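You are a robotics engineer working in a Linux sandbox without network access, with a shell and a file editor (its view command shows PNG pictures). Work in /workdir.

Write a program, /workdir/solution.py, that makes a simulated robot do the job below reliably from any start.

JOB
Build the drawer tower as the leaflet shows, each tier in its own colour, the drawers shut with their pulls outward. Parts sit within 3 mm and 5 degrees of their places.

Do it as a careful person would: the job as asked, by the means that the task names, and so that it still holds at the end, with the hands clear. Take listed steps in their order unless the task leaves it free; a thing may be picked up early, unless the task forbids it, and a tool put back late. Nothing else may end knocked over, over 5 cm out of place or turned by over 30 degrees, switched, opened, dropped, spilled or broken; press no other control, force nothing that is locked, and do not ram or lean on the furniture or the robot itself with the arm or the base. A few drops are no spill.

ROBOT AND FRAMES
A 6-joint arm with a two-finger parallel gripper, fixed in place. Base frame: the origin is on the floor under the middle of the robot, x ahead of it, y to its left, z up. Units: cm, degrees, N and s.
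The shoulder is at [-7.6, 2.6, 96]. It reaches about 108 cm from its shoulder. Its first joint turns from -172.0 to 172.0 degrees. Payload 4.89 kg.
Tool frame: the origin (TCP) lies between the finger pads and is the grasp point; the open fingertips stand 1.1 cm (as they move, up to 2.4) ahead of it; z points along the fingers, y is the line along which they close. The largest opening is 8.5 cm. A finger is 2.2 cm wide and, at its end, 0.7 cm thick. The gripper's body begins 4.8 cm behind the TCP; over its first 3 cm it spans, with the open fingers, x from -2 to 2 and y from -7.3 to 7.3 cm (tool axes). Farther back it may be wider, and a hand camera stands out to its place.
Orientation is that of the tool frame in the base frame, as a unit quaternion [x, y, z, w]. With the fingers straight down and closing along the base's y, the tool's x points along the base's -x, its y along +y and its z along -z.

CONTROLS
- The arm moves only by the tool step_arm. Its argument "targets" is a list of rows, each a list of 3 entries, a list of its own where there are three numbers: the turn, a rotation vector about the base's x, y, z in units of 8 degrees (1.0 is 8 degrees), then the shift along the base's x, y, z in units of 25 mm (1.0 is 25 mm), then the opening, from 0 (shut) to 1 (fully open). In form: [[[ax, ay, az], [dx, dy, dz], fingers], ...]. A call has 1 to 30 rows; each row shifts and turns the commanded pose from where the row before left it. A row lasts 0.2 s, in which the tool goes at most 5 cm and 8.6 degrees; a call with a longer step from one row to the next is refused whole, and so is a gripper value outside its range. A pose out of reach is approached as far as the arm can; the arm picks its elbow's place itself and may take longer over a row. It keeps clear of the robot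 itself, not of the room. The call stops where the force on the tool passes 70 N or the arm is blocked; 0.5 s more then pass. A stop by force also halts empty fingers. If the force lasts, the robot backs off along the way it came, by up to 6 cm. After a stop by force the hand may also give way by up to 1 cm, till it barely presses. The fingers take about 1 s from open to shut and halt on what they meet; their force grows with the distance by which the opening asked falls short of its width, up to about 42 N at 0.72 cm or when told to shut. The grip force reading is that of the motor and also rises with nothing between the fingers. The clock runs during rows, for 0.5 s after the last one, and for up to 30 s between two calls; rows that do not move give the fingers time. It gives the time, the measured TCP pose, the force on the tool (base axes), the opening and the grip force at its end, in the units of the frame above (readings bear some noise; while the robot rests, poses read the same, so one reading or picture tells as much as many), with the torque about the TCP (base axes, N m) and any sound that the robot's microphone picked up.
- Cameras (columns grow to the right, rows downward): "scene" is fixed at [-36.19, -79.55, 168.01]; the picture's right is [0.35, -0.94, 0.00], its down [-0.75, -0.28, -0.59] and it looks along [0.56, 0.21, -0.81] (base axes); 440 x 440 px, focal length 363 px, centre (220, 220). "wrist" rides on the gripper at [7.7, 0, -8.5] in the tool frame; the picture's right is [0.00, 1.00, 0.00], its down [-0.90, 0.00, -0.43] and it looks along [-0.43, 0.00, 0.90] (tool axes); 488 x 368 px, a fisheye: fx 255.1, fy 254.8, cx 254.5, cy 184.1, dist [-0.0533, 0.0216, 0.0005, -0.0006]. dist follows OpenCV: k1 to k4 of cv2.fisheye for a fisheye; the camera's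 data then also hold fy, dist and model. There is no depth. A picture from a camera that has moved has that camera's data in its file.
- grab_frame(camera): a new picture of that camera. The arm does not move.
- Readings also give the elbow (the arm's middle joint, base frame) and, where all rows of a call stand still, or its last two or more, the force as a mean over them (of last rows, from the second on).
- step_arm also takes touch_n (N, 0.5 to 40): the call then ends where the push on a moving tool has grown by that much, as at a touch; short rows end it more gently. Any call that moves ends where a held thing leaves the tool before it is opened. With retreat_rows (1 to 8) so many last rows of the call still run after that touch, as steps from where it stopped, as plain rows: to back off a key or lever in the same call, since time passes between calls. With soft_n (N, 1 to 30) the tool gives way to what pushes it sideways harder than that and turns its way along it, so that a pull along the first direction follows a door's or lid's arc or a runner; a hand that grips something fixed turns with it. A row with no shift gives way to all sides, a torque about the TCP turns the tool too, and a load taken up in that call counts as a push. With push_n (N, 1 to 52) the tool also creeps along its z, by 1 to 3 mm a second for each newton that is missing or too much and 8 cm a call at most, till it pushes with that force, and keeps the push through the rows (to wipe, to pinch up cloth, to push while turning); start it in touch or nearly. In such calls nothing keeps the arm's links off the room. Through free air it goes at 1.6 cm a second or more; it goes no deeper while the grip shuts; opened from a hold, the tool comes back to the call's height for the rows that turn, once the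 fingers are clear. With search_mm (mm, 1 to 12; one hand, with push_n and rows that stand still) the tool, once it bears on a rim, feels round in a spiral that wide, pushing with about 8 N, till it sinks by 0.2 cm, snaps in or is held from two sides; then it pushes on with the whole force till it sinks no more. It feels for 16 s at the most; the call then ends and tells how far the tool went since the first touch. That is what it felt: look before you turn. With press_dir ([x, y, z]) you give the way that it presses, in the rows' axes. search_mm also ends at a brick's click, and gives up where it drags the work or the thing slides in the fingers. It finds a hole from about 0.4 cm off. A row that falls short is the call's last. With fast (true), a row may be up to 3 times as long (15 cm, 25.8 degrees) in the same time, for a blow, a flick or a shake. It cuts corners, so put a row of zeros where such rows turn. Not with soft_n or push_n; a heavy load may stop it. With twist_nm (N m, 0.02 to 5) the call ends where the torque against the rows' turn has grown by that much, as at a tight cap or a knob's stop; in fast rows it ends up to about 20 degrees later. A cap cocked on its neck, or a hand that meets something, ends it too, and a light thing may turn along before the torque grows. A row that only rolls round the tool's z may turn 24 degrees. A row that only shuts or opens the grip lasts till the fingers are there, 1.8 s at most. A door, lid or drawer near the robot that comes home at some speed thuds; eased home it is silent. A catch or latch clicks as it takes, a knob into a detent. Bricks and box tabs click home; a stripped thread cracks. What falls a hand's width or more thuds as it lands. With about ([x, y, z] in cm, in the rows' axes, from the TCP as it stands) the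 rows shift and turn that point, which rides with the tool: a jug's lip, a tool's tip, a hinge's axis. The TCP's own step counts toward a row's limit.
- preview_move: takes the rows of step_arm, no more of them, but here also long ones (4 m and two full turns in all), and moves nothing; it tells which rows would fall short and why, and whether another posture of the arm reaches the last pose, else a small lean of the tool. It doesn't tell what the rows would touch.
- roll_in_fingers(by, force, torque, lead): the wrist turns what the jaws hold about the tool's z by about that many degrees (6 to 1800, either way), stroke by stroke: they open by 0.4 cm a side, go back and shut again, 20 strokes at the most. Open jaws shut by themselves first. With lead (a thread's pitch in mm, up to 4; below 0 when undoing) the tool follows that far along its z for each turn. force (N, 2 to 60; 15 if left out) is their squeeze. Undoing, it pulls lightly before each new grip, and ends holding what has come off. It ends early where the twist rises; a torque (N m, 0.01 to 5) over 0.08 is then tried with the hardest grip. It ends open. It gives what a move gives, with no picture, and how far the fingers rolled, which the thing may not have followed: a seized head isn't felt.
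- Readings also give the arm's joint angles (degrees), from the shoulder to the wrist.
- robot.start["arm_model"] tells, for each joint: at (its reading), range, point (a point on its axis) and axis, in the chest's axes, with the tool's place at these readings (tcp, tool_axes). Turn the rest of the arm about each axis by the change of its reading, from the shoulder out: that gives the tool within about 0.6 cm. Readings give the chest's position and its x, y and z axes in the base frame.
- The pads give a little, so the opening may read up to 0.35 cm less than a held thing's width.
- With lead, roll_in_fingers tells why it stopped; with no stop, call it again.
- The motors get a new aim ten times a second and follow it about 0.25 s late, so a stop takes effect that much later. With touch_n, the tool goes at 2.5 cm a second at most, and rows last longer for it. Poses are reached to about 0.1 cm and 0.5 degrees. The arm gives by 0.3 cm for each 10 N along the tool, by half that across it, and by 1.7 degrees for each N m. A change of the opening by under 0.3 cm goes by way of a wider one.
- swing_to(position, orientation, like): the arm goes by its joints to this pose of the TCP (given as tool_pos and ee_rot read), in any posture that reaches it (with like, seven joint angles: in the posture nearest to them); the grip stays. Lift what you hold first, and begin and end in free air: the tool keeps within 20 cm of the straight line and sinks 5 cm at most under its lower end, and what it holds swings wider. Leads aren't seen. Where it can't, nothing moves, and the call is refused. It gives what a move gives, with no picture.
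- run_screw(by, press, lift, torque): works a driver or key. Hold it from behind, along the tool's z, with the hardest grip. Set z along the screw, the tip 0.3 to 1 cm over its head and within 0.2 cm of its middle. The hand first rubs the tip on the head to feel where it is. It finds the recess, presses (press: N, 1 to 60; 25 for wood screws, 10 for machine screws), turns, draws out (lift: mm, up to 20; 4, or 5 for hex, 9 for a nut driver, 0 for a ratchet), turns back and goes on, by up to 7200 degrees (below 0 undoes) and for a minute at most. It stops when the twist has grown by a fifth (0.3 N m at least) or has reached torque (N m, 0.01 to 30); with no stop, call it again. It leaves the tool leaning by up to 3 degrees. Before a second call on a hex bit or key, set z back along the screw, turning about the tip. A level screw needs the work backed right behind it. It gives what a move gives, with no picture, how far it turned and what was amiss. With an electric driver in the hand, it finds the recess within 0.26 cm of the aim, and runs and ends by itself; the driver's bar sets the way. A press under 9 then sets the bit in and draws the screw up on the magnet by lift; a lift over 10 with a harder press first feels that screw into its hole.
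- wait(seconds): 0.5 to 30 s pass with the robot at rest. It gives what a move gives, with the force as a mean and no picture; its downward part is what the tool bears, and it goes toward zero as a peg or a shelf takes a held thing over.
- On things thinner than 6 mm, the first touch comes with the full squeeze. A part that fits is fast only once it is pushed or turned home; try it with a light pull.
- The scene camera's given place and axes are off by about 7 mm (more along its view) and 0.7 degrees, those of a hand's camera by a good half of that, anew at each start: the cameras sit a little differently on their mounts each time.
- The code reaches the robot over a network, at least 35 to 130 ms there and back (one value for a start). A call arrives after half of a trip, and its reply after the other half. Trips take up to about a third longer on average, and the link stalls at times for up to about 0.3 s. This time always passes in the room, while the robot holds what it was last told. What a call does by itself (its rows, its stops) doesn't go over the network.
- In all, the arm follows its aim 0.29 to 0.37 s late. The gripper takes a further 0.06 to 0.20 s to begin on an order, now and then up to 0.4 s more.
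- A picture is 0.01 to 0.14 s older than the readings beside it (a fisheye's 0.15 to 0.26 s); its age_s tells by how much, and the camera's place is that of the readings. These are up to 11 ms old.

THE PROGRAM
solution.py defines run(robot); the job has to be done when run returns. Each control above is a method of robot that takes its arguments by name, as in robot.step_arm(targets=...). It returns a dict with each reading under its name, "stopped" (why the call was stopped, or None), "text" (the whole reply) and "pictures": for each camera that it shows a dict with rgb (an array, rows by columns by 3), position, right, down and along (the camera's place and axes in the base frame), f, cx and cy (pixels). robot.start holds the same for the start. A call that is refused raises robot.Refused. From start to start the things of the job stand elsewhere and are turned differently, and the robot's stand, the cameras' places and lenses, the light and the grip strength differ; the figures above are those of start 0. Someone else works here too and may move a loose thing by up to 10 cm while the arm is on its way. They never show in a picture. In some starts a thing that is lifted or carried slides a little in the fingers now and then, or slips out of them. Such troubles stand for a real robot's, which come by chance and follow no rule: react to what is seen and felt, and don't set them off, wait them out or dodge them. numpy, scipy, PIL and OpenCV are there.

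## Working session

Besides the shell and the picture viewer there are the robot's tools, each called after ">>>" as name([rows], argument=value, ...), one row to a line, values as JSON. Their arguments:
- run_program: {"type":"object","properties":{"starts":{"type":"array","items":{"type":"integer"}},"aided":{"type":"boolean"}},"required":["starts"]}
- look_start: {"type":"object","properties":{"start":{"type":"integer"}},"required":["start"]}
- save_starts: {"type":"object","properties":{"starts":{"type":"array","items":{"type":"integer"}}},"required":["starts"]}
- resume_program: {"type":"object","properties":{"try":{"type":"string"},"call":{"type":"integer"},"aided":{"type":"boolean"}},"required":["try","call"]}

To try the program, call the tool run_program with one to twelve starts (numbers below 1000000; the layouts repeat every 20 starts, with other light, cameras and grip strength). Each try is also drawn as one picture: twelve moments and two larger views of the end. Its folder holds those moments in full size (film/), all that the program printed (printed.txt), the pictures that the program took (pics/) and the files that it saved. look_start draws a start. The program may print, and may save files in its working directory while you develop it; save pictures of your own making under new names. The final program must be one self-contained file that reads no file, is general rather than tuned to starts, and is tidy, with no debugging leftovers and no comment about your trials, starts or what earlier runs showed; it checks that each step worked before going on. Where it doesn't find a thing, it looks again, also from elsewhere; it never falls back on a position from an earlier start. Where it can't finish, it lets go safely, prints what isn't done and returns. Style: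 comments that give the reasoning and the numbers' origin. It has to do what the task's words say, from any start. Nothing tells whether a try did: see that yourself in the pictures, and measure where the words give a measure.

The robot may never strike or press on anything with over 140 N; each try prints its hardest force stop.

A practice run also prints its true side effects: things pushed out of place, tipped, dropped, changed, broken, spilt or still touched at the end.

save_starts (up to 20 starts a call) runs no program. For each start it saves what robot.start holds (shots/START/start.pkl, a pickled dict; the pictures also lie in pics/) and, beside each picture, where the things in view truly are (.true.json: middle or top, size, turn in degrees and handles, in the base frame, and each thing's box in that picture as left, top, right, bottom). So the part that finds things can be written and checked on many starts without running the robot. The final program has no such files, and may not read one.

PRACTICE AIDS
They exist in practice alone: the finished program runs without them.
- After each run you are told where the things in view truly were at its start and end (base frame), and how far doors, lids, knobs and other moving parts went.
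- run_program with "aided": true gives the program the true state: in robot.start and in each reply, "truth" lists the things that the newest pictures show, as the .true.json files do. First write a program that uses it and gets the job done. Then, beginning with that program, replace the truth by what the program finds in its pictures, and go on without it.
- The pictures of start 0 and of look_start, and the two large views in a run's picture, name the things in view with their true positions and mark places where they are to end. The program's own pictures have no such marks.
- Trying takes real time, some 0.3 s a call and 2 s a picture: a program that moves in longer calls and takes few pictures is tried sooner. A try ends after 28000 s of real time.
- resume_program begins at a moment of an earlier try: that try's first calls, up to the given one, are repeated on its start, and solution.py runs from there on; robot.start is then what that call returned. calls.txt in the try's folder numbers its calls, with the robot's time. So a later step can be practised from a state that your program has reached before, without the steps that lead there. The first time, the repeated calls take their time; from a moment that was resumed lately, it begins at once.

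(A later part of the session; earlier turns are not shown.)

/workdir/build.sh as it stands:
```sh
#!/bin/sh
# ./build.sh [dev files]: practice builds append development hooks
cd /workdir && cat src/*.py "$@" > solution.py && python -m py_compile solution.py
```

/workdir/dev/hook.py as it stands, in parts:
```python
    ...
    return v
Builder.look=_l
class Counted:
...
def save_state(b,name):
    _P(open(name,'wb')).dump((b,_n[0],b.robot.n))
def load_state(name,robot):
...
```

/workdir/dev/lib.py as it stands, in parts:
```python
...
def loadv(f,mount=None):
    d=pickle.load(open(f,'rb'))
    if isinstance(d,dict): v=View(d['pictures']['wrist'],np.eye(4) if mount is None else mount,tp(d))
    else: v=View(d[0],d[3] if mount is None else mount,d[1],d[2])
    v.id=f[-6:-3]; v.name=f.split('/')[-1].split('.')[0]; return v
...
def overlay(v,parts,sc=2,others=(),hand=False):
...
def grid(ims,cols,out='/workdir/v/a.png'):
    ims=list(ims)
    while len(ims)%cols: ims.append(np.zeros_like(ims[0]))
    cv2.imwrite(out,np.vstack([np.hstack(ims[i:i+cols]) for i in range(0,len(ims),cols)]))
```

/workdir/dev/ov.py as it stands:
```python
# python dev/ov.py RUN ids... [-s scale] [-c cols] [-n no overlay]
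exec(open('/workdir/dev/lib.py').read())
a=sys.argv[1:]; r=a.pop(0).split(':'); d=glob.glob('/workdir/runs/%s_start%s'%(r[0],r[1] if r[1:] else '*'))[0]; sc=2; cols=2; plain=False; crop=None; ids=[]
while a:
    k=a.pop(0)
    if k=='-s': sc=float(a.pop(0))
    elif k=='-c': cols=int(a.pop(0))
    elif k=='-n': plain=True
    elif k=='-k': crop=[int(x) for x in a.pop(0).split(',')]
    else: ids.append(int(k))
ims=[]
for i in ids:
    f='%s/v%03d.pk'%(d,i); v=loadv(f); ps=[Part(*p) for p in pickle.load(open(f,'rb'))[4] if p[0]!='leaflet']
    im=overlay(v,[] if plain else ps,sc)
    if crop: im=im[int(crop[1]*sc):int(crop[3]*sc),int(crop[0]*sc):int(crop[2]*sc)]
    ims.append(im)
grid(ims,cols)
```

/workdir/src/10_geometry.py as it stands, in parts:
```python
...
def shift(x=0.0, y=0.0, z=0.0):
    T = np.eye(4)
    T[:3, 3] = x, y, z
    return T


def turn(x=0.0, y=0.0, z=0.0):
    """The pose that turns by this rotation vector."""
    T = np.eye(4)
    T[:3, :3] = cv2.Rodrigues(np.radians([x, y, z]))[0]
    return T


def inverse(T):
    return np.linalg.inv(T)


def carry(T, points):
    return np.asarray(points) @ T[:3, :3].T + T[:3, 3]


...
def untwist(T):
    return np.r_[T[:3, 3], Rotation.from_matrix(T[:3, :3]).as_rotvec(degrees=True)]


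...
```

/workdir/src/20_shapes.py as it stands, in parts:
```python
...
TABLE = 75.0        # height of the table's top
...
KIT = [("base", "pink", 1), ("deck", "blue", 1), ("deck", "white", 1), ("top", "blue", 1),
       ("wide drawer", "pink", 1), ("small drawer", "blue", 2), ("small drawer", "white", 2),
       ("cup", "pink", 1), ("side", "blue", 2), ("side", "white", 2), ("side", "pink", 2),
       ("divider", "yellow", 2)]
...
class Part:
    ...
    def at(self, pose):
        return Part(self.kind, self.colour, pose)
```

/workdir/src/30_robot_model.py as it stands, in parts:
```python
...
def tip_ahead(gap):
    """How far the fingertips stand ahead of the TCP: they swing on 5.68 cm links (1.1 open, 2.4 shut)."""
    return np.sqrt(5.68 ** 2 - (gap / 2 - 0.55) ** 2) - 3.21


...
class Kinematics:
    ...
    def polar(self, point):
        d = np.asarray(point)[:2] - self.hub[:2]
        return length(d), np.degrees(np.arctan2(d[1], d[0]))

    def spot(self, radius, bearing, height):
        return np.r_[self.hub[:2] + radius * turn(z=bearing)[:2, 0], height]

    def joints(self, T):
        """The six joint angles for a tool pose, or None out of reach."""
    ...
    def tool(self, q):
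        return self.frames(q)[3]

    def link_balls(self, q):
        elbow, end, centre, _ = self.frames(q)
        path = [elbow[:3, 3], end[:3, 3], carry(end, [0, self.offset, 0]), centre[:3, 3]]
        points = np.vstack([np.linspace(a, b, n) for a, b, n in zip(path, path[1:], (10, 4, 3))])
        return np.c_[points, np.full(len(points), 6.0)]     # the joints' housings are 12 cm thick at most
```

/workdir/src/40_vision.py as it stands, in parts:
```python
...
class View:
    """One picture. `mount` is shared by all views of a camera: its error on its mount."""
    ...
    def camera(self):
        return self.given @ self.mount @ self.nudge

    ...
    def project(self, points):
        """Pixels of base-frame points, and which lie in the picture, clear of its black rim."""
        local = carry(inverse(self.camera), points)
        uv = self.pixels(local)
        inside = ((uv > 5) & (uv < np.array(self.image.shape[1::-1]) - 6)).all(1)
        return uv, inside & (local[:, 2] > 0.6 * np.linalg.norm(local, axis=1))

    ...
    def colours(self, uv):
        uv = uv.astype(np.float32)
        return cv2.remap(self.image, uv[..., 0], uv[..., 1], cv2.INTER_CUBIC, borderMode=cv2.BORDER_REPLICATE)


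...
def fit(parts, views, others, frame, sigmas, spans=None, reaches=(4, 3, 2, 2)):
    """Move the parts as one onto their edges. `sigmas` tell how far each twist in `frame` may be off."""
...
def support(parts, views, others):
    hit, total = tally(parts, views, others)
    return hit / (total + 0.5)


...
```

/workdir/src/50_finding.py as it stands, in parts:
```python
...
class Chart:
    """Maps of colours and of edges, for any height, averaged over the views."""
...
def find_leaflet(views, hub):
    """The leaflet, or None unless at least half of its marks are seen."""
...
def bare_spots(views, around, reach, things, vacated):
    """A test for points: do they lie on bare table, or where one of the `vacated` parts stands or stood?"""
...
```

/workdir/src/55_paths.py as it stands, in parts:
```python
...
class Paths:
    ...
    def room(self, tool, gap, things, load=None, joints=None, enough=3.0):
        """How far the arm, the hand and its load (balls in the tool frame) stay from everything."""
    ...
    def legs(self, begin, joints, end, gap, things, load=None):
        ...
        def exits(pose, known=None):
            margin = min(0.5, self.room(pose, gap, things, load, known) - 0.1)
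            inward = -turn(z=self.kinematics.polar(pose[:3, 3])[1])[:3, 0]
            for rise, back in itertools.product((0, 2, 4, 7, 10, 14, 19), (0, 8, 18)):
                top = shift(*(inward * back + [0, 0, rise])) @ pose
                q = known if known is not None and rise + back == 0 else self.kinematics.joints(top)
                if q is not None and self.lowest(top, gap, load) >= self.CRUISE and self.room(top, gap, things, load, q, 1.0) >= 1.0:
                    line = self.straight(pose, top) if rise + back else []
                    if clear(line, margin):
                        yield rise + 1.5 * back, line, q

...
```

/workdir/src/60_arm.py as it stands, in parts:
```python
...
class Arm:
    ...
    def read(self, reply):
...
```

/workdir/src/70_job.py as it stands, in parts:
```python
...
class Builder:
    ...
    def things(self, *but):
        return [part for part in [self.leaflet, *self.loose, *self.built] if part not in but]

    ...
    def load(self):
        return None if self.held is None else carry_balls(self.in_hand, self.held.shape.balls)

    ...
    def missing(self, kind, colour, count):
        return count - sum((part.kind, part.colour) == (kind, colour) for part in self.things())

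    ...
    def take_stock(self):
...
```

```bash
cd /workdir && ls runs | tail -20; ls runs/025_start0 | head -50; ls shots | head -30; ls shots/0 shots/0/pics; for s in 0 1 2 3; do echo "== $s"; tail -n 14 runs/025_start$s/log.txt | cut -c1-200; done
```

```text
016_start12
017_start12
018_start12
019_start12
020_start12
021_start12
022_start12
023_start12
023_start14
023_start15
024_start12
024_start14
024_start15
024_start16
025_start0
025_start1
025_start16
025_start2
025_start3
025_start4
calls.txt
film
film.png
log.txt
pics
printed.txt
s00.st
solution.py
t001.st
v001.pk
v002.pk
v003.pk
v004.pk
v005.pk
v006.pk
v007.pk
v008.pk
v009.pk
v010.pk
v011.pk
v012.pk
v013.pk
v014.pk
v015.pk
0
1
10
11
12
13
14
15
16
17
18
19
2
3
4
5
6
7
8
9
shots/0:
pics
start.pkl

shots/0/pics:
000_scene.json
000_scene.png
000_scene.true.json
000_wrist.json
000_wrist.png
000_wrist.true.json
== 0
mount [-0.24 -0.08 -0.78  0.03  0.12 -0.1 ] -0.017998467989443157 [0.01 0.03 0.  ]
  refit 13 blue deck 0.94 31.1 [ 0.01 -0.   -0.01  0.   -0.    0.01]
  refit 13 white deck 0.94 28.4 [-0.   -0.    0.01  0.   -0.    0.04]
  refit 13 blue top 0.91 19.8 [-0.    0.   -0.    0.    0.   -0.02]
  refit 11 pink wide drawer 0.83 8.6 [-0.   -0.01 -0.   -0.   -0.    0.28]
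missing []
STEP 0 ('base', 'pink') 79.0 call 35
place 8 4.9 [ 70. -64.] -139
  refit 14 pink base 0.94 39.0 [ 0.01  0.01  0.   -0.    0.    0.01]
  gripped 0.4 39.0 [0.22 0.22 0.72] [ 0.07 -0.04 -0.09  0.04 -0.11  0.01]
  lifted 0.4 [ 0.26 -0.41 -2.18] None
  track 15 pink base [0.35 0.4 ] [ 0.07 -0.05  0.   -0.28 -0.    0.07]  [ 0.34  0.01  0.68 -0.42 -6.83  0.28]
TROUBLE the hand met something on its way call 50
== 1
place 532 -6.5 [ 68. -49.] -154
place 532 -6.5 [ 68. -49.] -124
place 532 -6.4 [ 68. -47.] -167
place 532 -6.4 [ 68. -47.] -107
place 532 -6.3 [ 70. -49.] -124
place 532 -6.2 [ 72. -46.] -106
place 532 -6.2 [ 72. -44.] -179
place 532 -6.0 [ 68. -46.] 179
place 532 -6.0 [ 78. -68.] -158
place 532 -6.0 [ 76. -68.] -158
place 532 -5.5 [ 76. -70.] -145
place 532 -5.4 [ 78. -70.] -145
place 532 -5.3 [ 70. -47.] 178
TROUBLE the yellow divider cannot be reached call 180
== 2
  refit 16 blue deck 0.9 48.3 [-0.02 -0.05  0.   -0.   -0.   -0.01]
  refit 16 white deck 0.87 36.9 [-0.04 -0.04  0.    0.    0.   -0.14]
  refit 16 blue top 0.92 41.9 [-0.02 -0.05  0.01  0.    0.    0.04]
  refit 16 pink wide drawer 0.91 18.8 [-0.02 -0.06  0.   -0.   -0.   -0.04]
  refit 15 blue small drawer 0.89 7.4 [ 0.   -0.02 -0.   -0.    0.    0.02]
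STEP 0 ('base', 'pink') 106.1 call 32
TROUBLE there is no free place for the base call 32
  refit 19 blue deck 0.86 58.5 [-0.    0.02  0.   -0.   -0.   -0.01]
  refit 19 white deck 0.85 46.1 [-0.    0.02  0.    0.   -0.    0.03]
  refit 19 blue top 0.91 52.5 [-0.02  0.01  0.01  0.    0.   -0.03]
  refit 19 pink wide drawer 0.92 21.8 [-0.01  0.02 -0.   -0.   -0.   -0.01]
  refit 18 blue small drawer 0.83 7.8 [-0.01  0.03 -0.   -0.    0.   -0.19]
STEP 0 ('base', 'pink') 121.5 call 38
TROUBLE there is no free place for the base call 38
== 3
place 411 -6.9 [ 82. -92.] 148
place 411 -6.8 [ 84. -87.] -147
place 411 -6.8 [ 68. -51.] -171
place 411 -6.8 [ 84. -87.] -162
place 411 -6.7 [ 66. -48.] -153
place 411 -6.6 [ 84. -89.] -134
place 411 -6.6 [ 66. -51.] -171
place 411 -6.5 [ 78. -62.] -152
place 411 -6.4 [ 82. -92.] 133
place 411 -6.4 [ 84. -90.] 150
place 411 -6.4 [ 68. -51.] -156
place 411 -6.3 [ 82. -89.] -149
place 411 -6.2 [ 84. -93.] 132
TROUBLE the pink side cannot be reached call 62
```

View /workdir/start0/pics/000_scene.png

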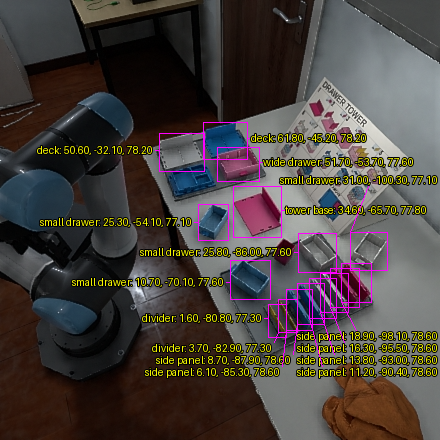

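```bash
cd /workdir && cat dev/t16.py; python dev/t16.py; python dev/ov.py 025:0 14 15 -s 2
```

```text
exec(open('/workdir/dev/lib.py').read())
class R: pass
for st in range(20):
    r=R(); r.start=pickle.load(open('shots/%d/start.pkl'%st,'rb')); b=Builder(r)
    b.leaflet=find_leaflet([View(r.start['pictures']['scene'],np.eye(4))],b.kinematics.hub)
    k=b.kinematics; m=k.polar(b.leaflet.middle)
    g=shift(*k.spot(52,m[1]+30,103))@pointing(m[1]+30)
    print(st,np.round(m),b.arm.joints,b.arm.pose[:3,3],round(b.paths.room(b.arm.pose,8.5,b.things(),None,b.arm.joints),1),b.way_to(g) is not None, round(max((lambda l:np.where(np.hypot(*(l[:,:2]-k.hub[:2]).T)+6>69,l[:,2]+6,0))(k.link_balls(b.arm.joints))),1))
0 [ 97. -59.] [ 79.1 -90.5  80.6  -9.8  90.   79.2] [-14.55 -35.99 110.1 ] 3.0 True 0.0
1 [103. -59.] [-83.   -1.6 103.2 101.7  90.  -83. ] [ 25.02 -45.24 106.36] 3.0 True 0.0
2 [111. -58.] [-92.8  -6.  107.3 101.3  90.  -92.8] [ 17.22 -44.63 106.36] 3.0 True 0.0
3 [107. -53.] [-99.7  -1.4 109.6 108.2  90.  -99.7] [ 11.45 -47.8  102.05] 3.0 True 0.0
4 [ 88. -10.] [-96.2  -2.9 104.2 101.3  90.  -96.2] [ 14.33 -47.47 106.55] 3.0 True 0.0
5 [100. -53.] [-65.1  -4.2 116.6 112.4  90.  -65.1] [ 36.31 -33.44  99.25] 3.0 True 0.0
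6 [ 94. -55.] [-74.    8.4  87.9  96.3  90.  -74. ] [ 34.06 -49.34 109.54] 3.0 True 0.0
7 [ 98. -57.] [-44.9   5.4  93.   98.5  90.  -44.9] [ 52.84 -27.82 108.34] 3.0 True 0.0
8 [ 95. -49.] [-106.1    4.1  102.9  107.1   90.  -106. ] [  4.84 -52.29 102.68] 3.0 True 0.0
9 [ 93. -51.] [-68.1   7.7  98.4 106.1  90.  -68.1] [ 38.38 -44.5  103.08] 3.0 True 0.0
10 [85. -7.] [-14.6  -5.7 104.2  98.5  90.  -14.6] [ 52.5    1.79 108.35] 3.0 True 0.0
11 [ 90. -50.] [-111.9    5.   100.3  105.3   90.  -111.9] [ -0.82 -52.78 103.78] 3.0 True 0.0
12 [104. -57.] [-94.5   1.1 111.6 112.8  90.  -94.5] [ 15.68 -47.91  99.13] 3.0 True 0.0
13 [100. -56.] [-61.2 -13.  123.  110.   90.  -61.2] [ 35.71 -26.24  99.79] 3.0 True 0.0
14 [ 95. -50.] [-107.8   -2.2  112.5  110.3   90.  -107.8] [  4.96 -47.07 100.67] 3.0 True 0.0
15 [102. -53.] [-43.5 -11.  106.9  95.9  90.  -43.5] [ 44.87 -18.43 109.53] 3.0 True 0.0
16 [101. -58.] [-107.    18.2   80.4   98.5   90.  -107. ] [  0.7  -63.23 106.36] 0.5 False 136.5
17 [103. -52.] [-113.3   11.5   99.2  110.6   90.  -113.3] [ -3.56 -55.93  99.62] 3.0 True 0.0
18 [107. -63.] [-49.1  -6.8 105.8  99.   90.  -49.1] [ 44.73 -24.3  107.86] 3.0 True 0.0
19 [ 96. -58.] [-88.5   2.1 109.1 111.2  90.  -88.5] [ 20.63 -47.69 100.12] 3.0 True 0.0
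```

View /workdir/v/a.png

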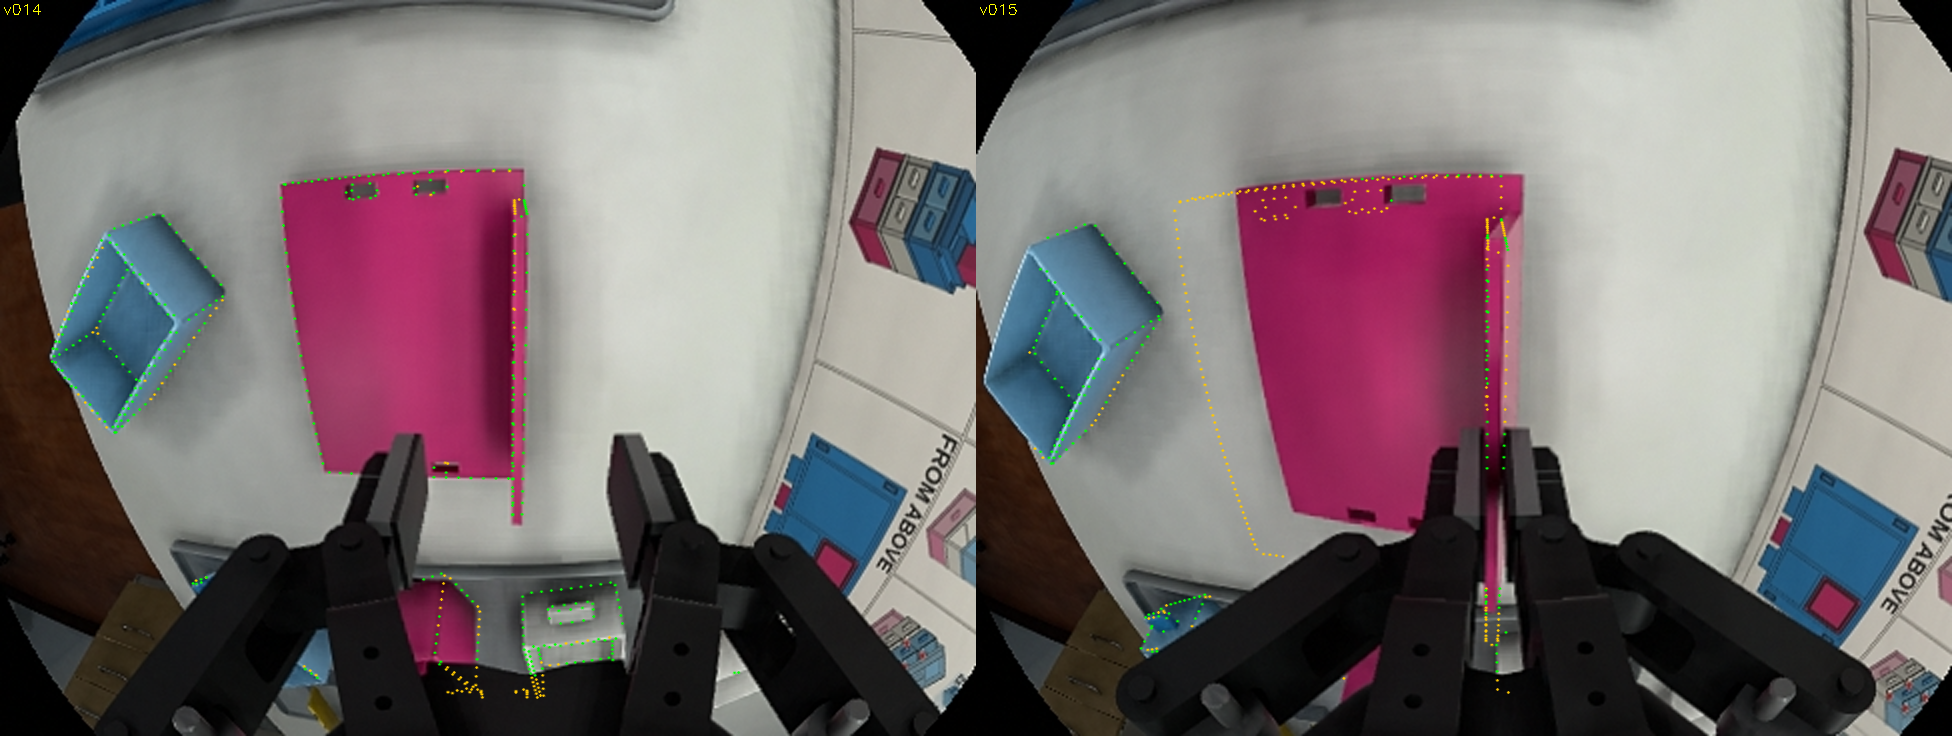

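```bash
cd /workdir && cat > dev/t17.py <<'E'
exec(open('/workdir/dev/lib.py').read())
f='runs/025_start0/v015.pk'; v=loadv(f); ps=[Part(*p) for p in pickle.load(open(f,'rb'))[4]]
held=ps[-1]; print(held)
frame=v.tool@shift(z=tip_ahead(.37)-1)
best=[]
for a in range(-25,26,5):
    p=held.at(frame@turn(x=a)@inverse(frame)@held.pose)
    fit([p],[v],ps[:-1],frame,(.5,.5,.5,5,5,3),(.5,.3,.8,3,4,0),(5,4,3,2,2))
    best.append((support([p],[v],ps[:-1]),p)); print(a,round(best[-1][0],2),untwist(inverse(frame)@p.pose@inverse(held.pose)@frame), carry(p.pose,p.shape.corners)[:,2].min())
p=max(best,key=lambda b:b[0])[1]
grid([overlay(v,[p],2,hand=True)],1)
E
python dev/t17.py; sed -n 44,52p runs/025_start0/calls.txt | cut -c1-250; cat runs/025_start0/printed.txt
```

```text
pink base
-25 0.37 [  0.23   0.19  -0.41 -23.53  -2.68  -0.48] 74.6048015624043
-20 0.63 [  0.1    0.01  -0.46 -15.91  -0.55  -0.17] 75.97126140892352
-15 0.76 [ -0.03  -0.09   0.9  -12.36  -0.01   0.18] 75.19267435146581
-10 0.96 [-0.03  0.19  1.48 -8.77 -0.18  0.04] 75.16900314393044
-5 0.7 [ 0.08  0.17  0.77 -8.31 -1.21  0.04] 75.82465238166576
0 0.37 [ 0.21 -0.1  -0.28  0.47 -2.04  0.09] 78.17320029621641
5 0.35 [ 0.17 -0.26  0.26  7.94 -1.67  0.19] 77.69372981256541
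10 0.41 [ 0.27 -0.33  0.39 10.87 -3.99  0.6 ] 77.29636088784011
15 0.38 [ 0.27 -0.34  0.45 11.26 -4.09  0.64] 77.23172164180171
20 0.36 [ 0.21 -0.22  0.37 20.9  -1.7   0.48] 77.74055152979074
25 0.34 [ 0.3  -0.31 -0.34 23.38 -3.57  0.91] 78.2772253126691
44 123.7 s grab_frame
45 126.8 s step_arm
46 130.9 s step_arm
0 trouble: the hand met something on its way
GAVE UP the hand met something on its way
```

View /workdir/v/a.png

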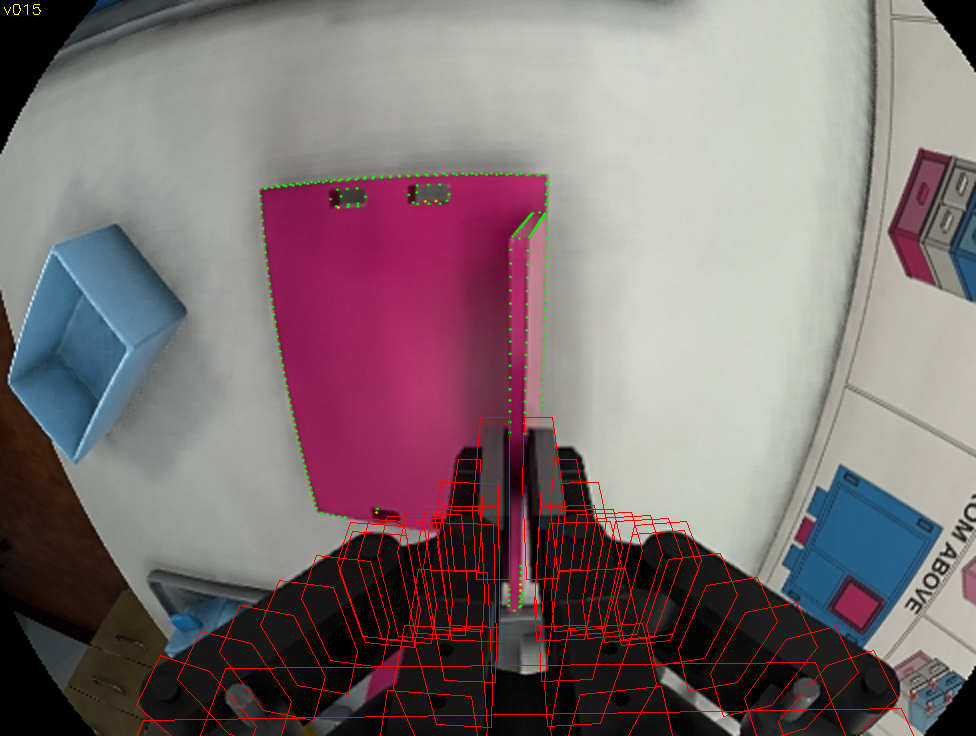

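```bash
cd /workdir && cat > dev/off.py <<'E'
# offline access to saved states
exec(open('/workdir/dev/lib.py').read())
exec(open('/workdir/dev/hook.py').read().replace('Builder.look=_l',''))
def log(*a): print(*a)
class R0:
    start=None; Refused=Exception
def state(f): return load_state(f,R0())
def topmap(b,cell=.25,z=TABLE):
    k=b.kinematics; mid=k.polar(b.leaflet.middle)[1]
    ch=Chart(b.survey,k.spot(70,mid,0),55,cell)
    size=ch.xy.shape[:2]; pts=np.c_[ch.xy.reshape(-1,2),np.full(np.prod(size),z)]
    tot=np.zeros(size+(3,)); W=np.zeros(size)
    for v,free in zip(ch.views,ch.free):
        uv,ins=v.project(pts); uv=uv.reshape(*size,2).astype(np.float32); seen=ins.reshape(size)*cv2.remap(free,uv,None,cv2.INTER_NEAREST)
        r=pts-v.camera[:3,3]; w=seen*(30*r[:,2]/(r**2).sum(1)).reshape(size)**8
        tot+=w[...,None]*v.colours(uv); W+=w
    im=(tot/(W[...,None]+1e-12)*255).clip(0,255).astype(np.uint8)[...,::-1].copy()
    def px(p): return tuple(np.round((np.asarray(p)[:2]-ch.xy[0,0])/cell).astype(int)[::-1].tolist())
    return im,px,ch
def outline(im,px,p,col):
    c=carry(p.pose,p.shape.corners); cv2.polylines(im,[cv2.convexHull(np.array([px(q) for q in c]))],True,col,1)
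E
cat > dev/t18.py <<'E'
exec(open('/workdir/dev/off.py').read())
ims=[]
for s in (0,2,3,4):
    b=state('runs/025_start%d/s00.st'%s); im,px,ch=topmap(b)
    base=[p for p in b.loose if p.kind=='base'][0]
    k=b.kinematics; mid=k.polar(b.leaflet.middle)[1]
    depth=bare_spots(b.survey,k.spot(65,mid,0),50,b.surveyed,[base])
    d=depth(ch.xy); im[d>0.4]=(im[d>0.4]*[.7,1,.7]).astype(np.uint8)
    for p in b.things(): outline(im,px,p,(0,0,255))
    for r in (50,70,90): cv2.circle(im,px(k.hub),r*4,(0,255,255),1)
    ims.append(im)
grid(ims,2)
E
python dev/t18.py
```

```text
(no output)
```

View /workdir/v/a.png

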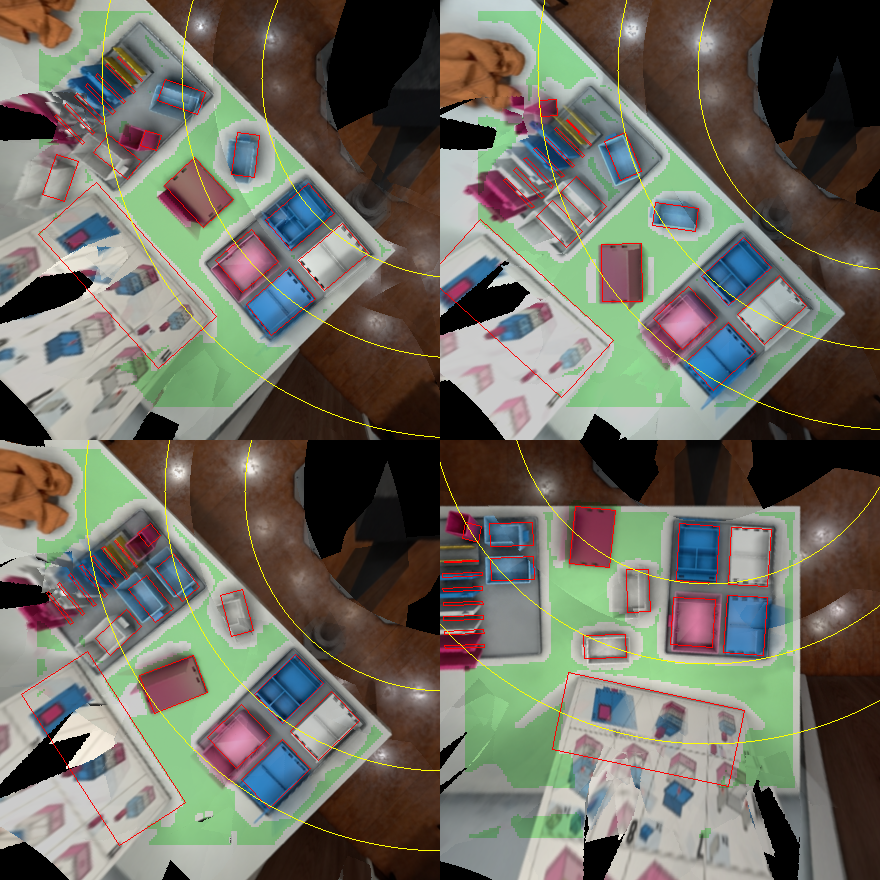

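```bash
cd /workdir && python - <<'E'
import re
s=open('src/55_paths.py').read()
s=s.replace("itertools.product((0, 2, 4, 7, 10, 14, 19), (0, 8, 18))","itertools.product((0, 2, 4, 7, 10, 14, 19, -5), (0, 8, 18))")
s=s.replace("yield rise + 1.5 * back, line, q","yield abs(rise) + 1.5 * back, line, q")
open('src/55_paths.py','w').write(s)
E
python dev/t16.py | sed -n 15,20p
cat > dev/e13.py <<'E'
def run(robot):
    b=Builder(Counted(robot)); b.take_stock(); save_state(b,'s00.st'); print(b.arm.reply['time'],[k for k in KIT if b.missing(*k)])
E
./build.sh dev/hook.py dev/e13.py
```

```text
14 [ 95. -50.] [-107.8   -2.2  112.5  110.3   90.  -107.8] [  4.96 -47.07 100.67] 3.0 True 0.0
15 [102. -53.] [-43.5 -11.  106.9  95.9  90.  -43.5] [ 44.87 -18.43 109.53] 3.0 True 0.0
16 [101. -58.] [-107.    18.2   80.4   98.5   90.  -107. ] [  0.7  -63.23 106.36] 0.5 False 136.5
17 [103. -52.] [-113.3   11.5   99.2  110.6   90.  -113.3] [ -3.56 -55.93  99.62] 3.0 True 0.0
18 [107. -63.] [-49.1  -6.8 105.8  99.   90.  -49.1] [ 44.73 -24.3  107.86] 3.0 True 0.0
19 [ 96. -58.] [-88.5   2.1 109.1 111.2  90.  -88.5] [ 20.63 -47.69 100.12] 3.0 True 0.0
```

```bash
cd /workdir && cat > dev/t19.py <<'E'
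exec(open('/workdir/dev/lib.py').read())
class R: pass
r=R(); r.start=pickle.load(open('shots/16/start.pkl','rb')); b=Builder(r)
b.leaflet=find_leaflet([View(r.start['pictures']['scene'],np.eye(4))],b.kinematics.hub)
k=b.kinematics; m=k.polar(b.leaflet.middle); P=b.paths; pose=b.arm.pose
print(k.link_balls(b.arm.joints))
inward=-turn(z=k.polar(pose[:3,3])[1])[:3,0]
for rise,back in itertools.product((0,-5,-10),(0,8,18)):
    top=shift(*(inward*back+[0,0,rise]))@pose; print(rise,back,k.joints(top),P.room(top,8.5,b.things()))
E
python dev/t19.py
```

```text
[[  2.12 -12.69 136.37   6.  ]
 [  0.86 -16.81 135.72   6.  ]
 [ -0.4  -20.93 135.07   6.  ]
 [ -1.66 -25.05 134.42   6.  ]
 [ -2.92 -29.17 133.76   6.  ]
 [ -4.18 -33.29 133.11   6.  ]
 [ -5.44 -37.41 132.46   6.  ]
 [ -6.7  -41.53 131.81   6.  ]
 [ -7.95 -45.64 131.16   6.  ]
 [ -9.21 -49.76 130.51   6.  ]
 [ -9.21 -49.76 130.51   6.  ]
 [ -4.94 -51.07 130.51   6.  ]
 [ -0.67 -52.37 130.51   6.  ]
 [  3.6  -53.68 130.51   6.  ]
 [  3.6  -53.68 130.51   6.  ]
 [  2.14 -58.46 130.5    6.  ]
 [  0.68 -63.24 130.49   6.  ]]
0 0 [-106.98   18.17   80.35   98.52   90.   -106.98] 0.5482632231394504
0 8 None -inf
0 18 None -inf
-5 0 [-106.98   19.58   85.9   105.49   90.   -106.98] 1.4302920000000086
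-5 8 None -inf
-5 18 None -inf
-10 0 [-106.98   21.77   90.56  112.33   90.   -106.98] 3.0
-10 8 None -inf
-10 18 None -inf
```

```bash
cd /workdir && sed -i 's/(0, 2, 4, 7, 10, 14, 19, -5)/(0, 2, 4, 7, 10, 14, 19, -9)/' src/55_paths.py && python dev/t16.py | sed -n 17p && ./build.sh dev/hook.py dev/e13.py
```

```text
16 [101. -58.] [-107.    18.2   80.4   98.5   90.  -107. ] [  0.7  -63.23 106.36] 0.5 True 136.5
```

>>> run_program(starts=[1,5,6,7,8,9,10,11])

```text
start 1: the program ran to its end; ended at 70 s after 26 calls; force stops 0; side effects: none; picture: runs/026_start1/film.png
truly, at the start (base frame, cm): tower base middle [40.0, -70.0, 77.8], turned -88.0 degrees; side panel middle [20.0, -96.5, 78.6], turned 138.0 degrees; side panel middle [17.3, -94.1, 78.6], turned 138.0 degrees; wide drawer middle [55.2, -49.5, 77.6], turned 37.0 degrees; divider middle [4.2, -82.1, 77.3], turned 138.0 degrees; divider middle [1.9, -80.1, 77.3], turned 138.0 degrees; deck middle [54.9, -29.6, 78.2], turned -48.0 degrees; side panel middle [14.7, -91.6, 78.6], turned 138.0 degrees; side panel middle [12.0, -89.2, 78.6], turned 138.0 degrees; small drawer middle [22.4, -81.6, 77.6], turned -149.0 degrees; small drawer middle [23.6, -58.8, 77.1], turned 51.0 degrees; deck middle [66.3, -42.5, 78.2], turned -48.0 degrees; side panel middle [9.3, -86.8, 78.6], turned 138.0 degrees; side panel middle [6.7, -84.4, 78.6], turned 138.0 degrees; small drawer middle [32.3, -49.9, 77.1], turned 119.0 degrees; small drawer middle [8.0, -68.5, 77.6], turned 138.0 degrees
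truly, at the end (base frame, cm): tower base middle [40.0, -70.0, 77.8], turned -88.0 degrees; side panel middle [20.0, -96.5, 78.6], turned 138.0 degrees; side panel middle [17.3, -94.1, 78.6], turned 138.0 degrees; wide drawer middle [55.2, -49.5, 77.6], turned 37.0 degrees; divider middle [4.2, -82.1, 77.3], turned 138.0 degrees; divider middle [1.9, -80.1, 77.3], turned 138.0 degrees; deck middle [54.9, -29.6, 78.2], turned -48.0 degrees; side panel middle [14.7, -91.6, 78.6], turned 138.0 degrees; side panel middle [12.0, -89.2, 78.6], turned 138.0 degrees; small drawer middle [22.4, -81.6, 77.6], turned -149.0 degrees; small drawer middle [23.6, -58.8, 77.1], turned 51.0 degrees; deck middle [66.3, -42.5, 78.2], turned -48.0 degrees; side panel middle [9.3, -86.8, 78.6], turned 138.0 degrees; side panel middle [6.7, -84.4, 78.6], turned 138.0 degrees; small drawer middle [32.3, -49.9, 77.1], turned 119.0 degrees; small drawer middle [8.0, -68.5, 77.6], turned 138.0 degrees
69.4 []

start 5: the program ran to its end; ended at 83 s after 32 calls; force stops 0; side effects: none; picture: runs/026_start5/film.png
truly, at the start (base frame, cm): tower base middle [35.3, -54.1, 77.8], turned -31.0 degrees; side panel middle [22.7, -91.8, 78.6], turned 128.0 degrees; side panel middle [20.4, -89.0, 78.6], turned 128.0 degrees; wide drawer middle [61.2, -47.2, 77.6], turned -45.0 degrees; divider middle [9.4, -75.0, 77.3], turned 128.0 degrees; divider middle [7.5, -72.7, 77.3], turned 128.0 degrees; deck middle [58.4, -25.8, 78.2], turned -45.0 degrees; side panel middle [18.2, -86.1, 78.6], turned 128.0 degrees; side panel middle [16.0, -83.3, 78.6], turned 128.0 degrees; small drawer middle [33.6, -80.4, 77.6], turned 41.0 degrees; small drawer middle [53.6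, -63.5, 77.1], turned 43.0 degrees; deck middle [70.5, -38.0, 78.2], turned -45.0 degrees; side panel middle [13.7, -80.5, 78.6], turned 128.0 degrees; side panel middle [11.5, -77.7, 78.6], turned 128.0 degrees; small drawer middle [20.7, -69.0, 77.6], turned 128.0 degrees; small drawer middle [15.4, -62.2, 77.6], turned 128.0 degrees
truly, at the end (base frame, cm): tower base middle [35.3, -54.1, 77.8], turned -31.0 degrees; side panel middle [22.7, -91.8, 78.6], turned 128.0 degrees; side panel middle [20.4, -89.0, 78.6], turned 128.0 degrees; wide drawer middle [61.2, -47.2, 77.6], turned -45.0 degrees; divider middle [9.4, -75.0, 77.3], turned 128.0 degrees; divider middle [7.5, -72.7, 77.3], turned 128.0 degrees; deck middle [58.4, -25.8, 78.2], turned -45.0 degrees; side panel middle [18.2, -86.1, 78.6], turned 128.0 degrees; side panel middle [16.0, -83.3, 78.6], turned 128.0 degrees; small drawer middle [33.6, -80.4, 77.6], turned 41.0 degrees; small drawer middle [53.6, -63.5, 77.1], turned 43.0 degrees; deck middle [70.5, -38.0, 78.2], turned -45.0 degrees; side panel middle [13.7, -80.5, 78.6], turned 128.0 degrees; side panel middle [11.5, -77.7, 78.6], turned 128.0 degrees; small drawer middle [20.7, -69.0, 77.6], turned 128.0 degrees; small drawer middle [15.4, -62.2, 77.6], turned 128.0 degrees
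82.5 [('side', 'pink', 2)]

start 6: the program ran to its end; ended at 67 s after 26 calls; force stops 0; side effects: none; picture: runs/026_start6/film.png
truly, at the start (base frame, cm): tower base middle [36.5, -56.7, 77.8], turned -63.0 degrees; side panel middle [22.4, -87.5, 78.6], turned 135.0 degrees; side panel middle [19.9, -84.9, 78.6], turned 135.0 degrees; wide drawer middle [52.8, -45.7, 77.6], turned -47.0 degrees; divider middle [7.3, -72.3, 77.3], turned 135.0 degrees; divider middle [5.2, -70.2, 77.3], turned 135.0 degrees; deck middle [50.7, -24.2, 78.2], turned -47.0 degrees; side panel middle [17.3, -82.4, 78.6], turned 135.0 degrees; side panel middle [14.8, -79.8, 78.6], turned 135.0 degrees; small drawer middle [30.0, -77.2, 77.6], turned 135.0 degrees; small drawer middle [23.9, -71.1, 77.6], turned 135.0 degrees; deck middle [62.4, -36.8, 78.2], turned -47.0 degrees; side panel middle [12.2, -77.3, 78.6], turned 135.0 degrees; side panel middle [9.7, -74.7, 78.6], turned 135.0 degrees; small drawer middle [12.2, -61.5, 77.6], turned -111.0 degrees; small drawer middle [24.1, -46.1, 77.1], turned -158.0 degrees
truly, at the end (base frame, cm): tower base middle [36.5, -56.7, 77.8], turned -63.0 degrees; side panel middle [22.4, -87.5, 78.6], turned 135.0 degrees; side panel middle [19.9, -84.9, 78.6], turned 135.0 degrees; wide drawer middle [52.8, -45.7, 77.6], turned -47.0 degrees; divider middle [7.3, -72.3, 77.3], turned 135.0 degrees; divider middle [5.2, -70.2, 77.3], turned 135.0 degrees; deck middle [50.7, -24.2, 78.2], turned -47.0 degrees; side panel middle [17.3, -82.4, 78.6], turned 135.0 degrees; side panel middle [14.8, -79.8, 78.6], turned 135.0 degrees; small drawer middle [30.0, -77.2, 77.6], turned 135.0 degrees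; small drawer middle [23.9, -71.1, 77.6], turned 135.0 degrees; deck middle [62.4, -36.8, 78.2], turned -47.0 degrees; side panel middle [12.2, -77.3, 78.6], turned 135.0 degrees; side panel middle [9.7, -74.7, 78.6], turned 135.0 degrees; small drawer middle [12.2, -61.5, 77.6], turned -111.0 degrees; small drawer middle [24.1, -46.1, 77.1], turned -158.0 degrees
66.7 []

start 7: the program ran to its end; ended at 66 s after 26 calls; force stops 0; side effects: none; picture: runs/026_start7/film.png
truly, at the start (base frame, cm): tower base middle [43.2, -51.1, 77.8], turned 132.0 degrees; side panel middle [25.9, -89.2, 78.6], turned 136.0 degrees; side panel middle [23.3, -86.7, 78.6], turned 136.0 degrees; wide drawer middle [64.1, -43.8, 77.6], turned -37.0 degrees; divider middle [10.5, -74.4, 77.3], turned 136.0 degrees; divider middle [8.3, -72.3, 77.3], turned 136.0 degrees; deck middle [58.2, -23.0, 78.2], turned -37.0 degrees; side panel middle [20.7, -84.2, 78.6], turned 136.0 degrees; side panel middle [18.1, -81.7, 78.6], turned 136.0 degrees; small drawer middle [50.4, -67.6, 77.1], turned 91.0 degrees; small drawer middle [31.7, -77.1, 77.6], turned 131.0 degrees; deck middle [72.0, -33.2, 78.2], turned -37.0 degrees; side panel middle [15.5, -79.3, 78.6], turned 136.0 degrees; side panel middle [12.9, -76.8, 78.6], turned 136.0 degrees; small drawer middle [20.9, -66.9, 77.6], turned 136.0 degrees; small drawer middle [14.7, -60.9, 77.6], turned 136.0 degrees
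truly, at the end (base frame, cm): tower base middle [43.2, -51.1, 77.8], turned 132.0 degrees; side panel middle [25.9, -89.2, 78.6], turned 136.0 degrees; side panel middle [23.3, -86.7, 78.6], turned 136.0 degrees; wide drawer middle [64.1, -43.8, 77.6], turned -37.0 degrees; divider middle [10.5, -74.4, 77.3], turned 136.0 degrees; divider middle [8.3, -72.3, 77.3], turned 136.0 degrees; deck middle [58.2, -23.0, 78.2], turned -37.0 degrees; side panel middle [20.7, -84.2, 78.6], turned 136.0 degrees; side panel middle [18.1, -81.7, 78.6], turned 136.0 degrees; small drawer middle [50.4, -67.6, 77.1], turned 91.0 degrees; small drawer middle [31.7, -77.1, 77.6], turned 131.0 degrees; deck middle [72.0, -33.2, 78.2], turned -37.0 degrees; side panel middle [15.5, -79.3, 78.6], turned 136.0 degrees; side panel middle [12.9, -76.8, 78.6], turned 136.0 degrees; small drawer middle [20.9, -66.9, 77.6], turned 136.0 degrees; small drawer middle [14.7, -60.9, 77.6], turned 136.0 degrees
65.7 []

start 8: the program ran to its end; ended at 70 s after 26 calls; force stops 0; side effects: none; picture: runs/026_start8/film.png
truly, at the start (base frame, cm): tower base middle [35.8, -55.9, 77.8], turned 152.0 degrees; side panel middle [20.6, -86.6, 78.6], turned 135.0 degrees; side panel middle [18.1, -84.1, 78.6], turned 135.0 degrees; wide drawer middle [54.6, -45.0, 77.6], turned -51.0 degrees; divider middle [5.4, -71.6, 77.3], turned 135.0 degrees; divider middle [3.3, -69.4, 77.3], turned 135.0 degrees; deck middle [54.1, -23.3, 78.2], turned -51.0 degrees; side panel middle [15.5, -81.5, 78.6], turned 135.0 degrees; side panel middle [12.9, -79.0, 78.6], turned 135.0 degrees; small drawer middle [23.3, -68.5, 77.6], turned 140.0 degrees; small drawer middle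 [36.6, -87.0, 77.1], turned 134.0 degrees; deck middle [64.8, -36.8, 78.2], turned -51.0 degrees; side panel middle [10.4, -76.5, 78.6], turned 135.0 degrees; side panel middle [7.8, -73.9, 78.6], turned 135.0 degrees; small drawer middle [15.9, -64.2, 77.6], turned 135.0 degrees; small drawer middle [9.8, -58.1, 77.6], turned 135.0 degrees
truly, at the end (base frame, cm): tower base middle [35.8, -55.9, 77.8], turned 152.0 degrees; wide drawer middle [54.6, -45.0, 77.6], turned -51.0 degrees; divider middle [5.4, -71.6, 77.3], turned 135.0 degrees; divider middle [3.3, -69.4, 77.3], turned 135.0 degrees; deck middle [54.1, -23.3, 78.2], turned -51.0 degrees; side panel middle [12.9, -79.0, 78.6], turned 135.0 degrees; small drawer middle [23.3, -68.5, 77.6], turned 140.0 degrees; small drawer middle [36.6, -87.0, 77.1], turned 134.0 degrees; deck middle [64.8, -36.8, 78.2], turned -51.0 degrees; side panel middle [10.4, -76.5, 78.6], turned 135.0 degrees; side panel middle [7.8, -73.9, 78.6], turned 135.0 degrees; small drawer middle [15.9, -64.2, 77.6], turned 135.0 degrees; small drawer middle [9.8, -58.1, 77.6], turned 135.0 degrees; tower lid middle [44.0, -31.4, 76.7], turned -51.0 degrees; pen cup middle [28.3, -40.0, 78.1], turned 155.0 degrees; deck tray middle [54.2, -34.2, 75.6], turned -51.0 degrees
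69.7 []

start 9: the program ran to its end; ended at 70 s after 27 calls; force stops 0; side effects: none; picture: runs/026_start9/film.png
truly, at the start (base frame, cm): tower base middle [42.5, -61.9, 77.8], turned -90.0 degrees; side panel middle [26.0, -91.0, 78.6], turned 135.0 degrees; side panel middle [23.4, -88.5, 78.6], turned 135.0 degrees; wide drawer middle [30.5, -50.3, 77.1], turned -134.0 degrees; divider middle [10.8, -75.9, 77.3], turned 135.0 degrees; divider middle [8.7, -73.8, 77.3], turned 135.0 degrees; deck middle [53.9, -27.1, 78.2], turned -47.0 degrees; side panel middle [20.9, -85.9, 78.6], turned 135.0 degrees; side panel middle [18.3, -83.4, 78.6], turned 135.0 degrees; small drawer middle [44.4, -95.7, 77.1], turned 27.0 degrees; small drawer middle [27.5, -74.6, 77.6], turned 135.0 degrees; deck middle [57.0, -45.9, 78.2], turned -132.0 degrees; side panel middle [15.8, -80.8, 78.6], turned 135.0 degrees; side panel middle [13.2, -78.3, 78.6], turned 135.0 degrees; small drawer middle [21.4, -68.6, 77.6], turned 135.0 degrees; small drawer middle [15.3, -62.5, 77.6], turned 135.0 degrees
truly, at the end (base frame, cm): tower base middle [42.5, -61.9, 77.8], turned -90.0 degrees; side panel middle [26.0, -91.0, 78.6], turned 135.0 degrees; side panel middle [23.4, -88.5, 78.6], turned 135.0 degrees; wide drawer middle [30.5, -50.3, 77.1], turned -134.0 degrees; divider middle [10.8, -75.9, 77.3], turned 135.0 degrees; divider middle [8.7, -73.8, 77.3], turned 135.0 degrees; deck middle [53.9, -27.1, 78.2], turned -47.0 degrees; side panel middle [20.9, -85.9, 78.6], turned 135.0 degrees; side panel middle [18.3, -83.4, 78.6], turned 135.0 degrees; small drawer middle [44.4, -95.7, 77.1], turned 27.0 degrees; small drawer middle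 [27.5, -74.6, 77.6], turned 135.0 degrees; deck middle [57.0, -45.9, 78.2], turned -132.0 degrees; side panel middle [15.8, -80.8, 78.6], turned 135.0 degrees; side panel middle [13.2, -78.3, 78.6], turned 135.0 degrees; small drawer middle [21.4, -68.6, 77.6], turned 135.0 degrees; small drawer middle [15.3, -62.5, 77.6], turned 135.0 degrees
70.2 []

start 10: the program ran to its end; ended at 69 s after 26 calls; force stops 0; side effects: none; picture: runs/026_start10/film.png
truly, at the start (base frame, cm): tower base middle [64.8, -13.8, 77.8], turned 135.0 degrees; side panel middle [71.2, -50.9, 78.6], turned 173.0 degrees; side panel middle [67.6, -50.5, 78.6], turned 173.0 degrees; wide drawer middle [66.4, 9.6, 77.6], turned 3.0 degrees; divider middle [50.0, -48.4, 77.3], turned 173.0 degrees; divider middle [47.0, -48.0, 77.3], turned 173.0 degrees; deck middle [48.5, 21.7, 78.2], turned 3.0 degrees; side panel middle [64.1, -50.1, 78.6], turned 173.0 degrees; side panel middle [60.5, -49.6, 78.6], turned 173.0 degrees; small drawer middle [70.8, -38.1, 77.6], turned 173.0 degrees; small drawer middle [62.3, -37.1, 77.6], turned 173.0 degrees; deck middle [65.7, 22.7, 78.2], turned 3.0 degrees; side panel middle [56.9, -49.2, 78.6], turned 173.0 degrees; side panel middle [53.3, -48.8, 78.6], turned 173.0 degrees; small drawer middle [46.4, -16.6, 77.1], turned -41.0 degrees; small drawer middle [45.2, -35.0, 77.6], turned 173.0 degrees
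truly, at the end (base frame, cm): tower base middle [64.8, -13.8, 77.8], turned 135.0 degrees; side panel middle [71.2, -50.9, 78.6], turned 173.0 degrees; side panel middle [67.6, -50.5, 78.6], turned 173.0 degrees; wide drawer middle [66.4, 9.6, 77.6], turned 3.0 degrees; divider middle [50.0, -48.4, 77.3], turned 173.0 degrees; divider middle [47.0, -48.0, 77.3], turned 173.0 degrees; deck middle [48.5, 21.7, 78.2], turned 3.0 degrees; side panel middle [64.1, -50.1, 78.6], turned 173.0 degrees; side panel middle [60.5, -49.6, 78.6], turned 173.0 degrees; small drawer middle [70.8, -38.1, 77.6], turned 173.0 degrees; small drawer middle [62.3, -37.1, 77.6], turned 173.0 degrees; deck middle [65.7, 22.7, 78.2], turned 3.0 degrees; side panel middle [56.9, -49.2, 78.6], turned 173.0 degrees; side panel middle [53.3, -48.8, 78.6], turned 173.0 degrees; small drawer middle [46.4, -16.6, 77.1], turned -41.0 degrees; small drawer middle [45.2, -35.0, 77.6], turned 173.0 degrees
69.2 []

start 11: the program ran to its end; ended at 72 s after 27 calls; force stops 0; side effects: none; picture: runs/026_start11/film.png
truly, at the start (base frame, cm): tower base middle [39.5, -54.1, 77.8], turned -118.0 degrees; side panel middle [21.6, -87.7, 78.6], turned 136.0 degrees; side panel middle [18.9, -85.2, 78.6], turned 136.0 degrees; wide drawer middle [29.8, -37.9, 77.1], turned -141.0 degrees; divider middle [6.0, -73.0, 77.3], turned 136.0 degrees; divider middle [3.9, -70.9, 77.3], turned 136.0 degrees; deck middle [54.9, -21.5, 78.2], turned -44.0 degrees; side panel middle [16.3, -82.8, 78.6], turned 136.0 degrees; side panel middle [13.7, -80.3, 78.6], turned 136.0 degrees; small drawer middle [28.9, -77.3, 77.6], turned 136.0 degrees; small drawer middle [22.7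, -71.3, 77.6], turned 136.0 degrees; deck middle [67.4, -33.4, 78.2], turned -44.0 degrees; side panel middle [11.1, -77.8, 78.6], turned 136.0 degrees; side panel middle [8.5, -75.3, 78.6], turned 136.0 degrees; small drawer middle [21.7, -49.6, 77.1], turned 55.0 degrees; small drawer middle [10.2, -59.5, 77.6], turned 136.0 degrees
truly, at the end (base frame, cm): tower base middle [39.5, -54.1, 77.8], turned -118.0 degrees; side panel middle [18.9, -85.2, 78.6], turned 136.0 degrees; wide drawer middle [29.8, -37.9, 77.1], turned -141.0 degrees; divider middle [6.0, -73.0, 77.3], turned 136.0 degrees; divider middle [3.9, -70.9, 77.3], turned 136.0 degrees; deck middle [54.9, -21.5, 78.2], turned -44.0 degrees; small drawer middle [28.9, -77.3, 77.6], turned 136.0 degrees; small drawer middle [22.7, -71.3, 77.6], turned 136.0 degrees; deck middle [67.4, -33.4, 78.2], turned -44.0 degrees; side panel middle [8.5, -75.3, 78.6], turned 136.0 degrees; small drawer middle [21.7, -49.6, 77.1], turned 55.0 degrees; small drawer middle [10.2, -59.5, 77.6], turned 136.0 degrees; tower lid middle [46.0, -30.9, 76.7], turned -44.0 degrees; pen cup middle [0.5, -67.7, 78.6], turned 136.0 degrees; deck tray middle [56.5, -32.3, 75.6], turned -44.0 degrees; drawer tower leaflet middle [66.3, -69.2, 88.3], turned -138.0 degrees
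72.0 []
```

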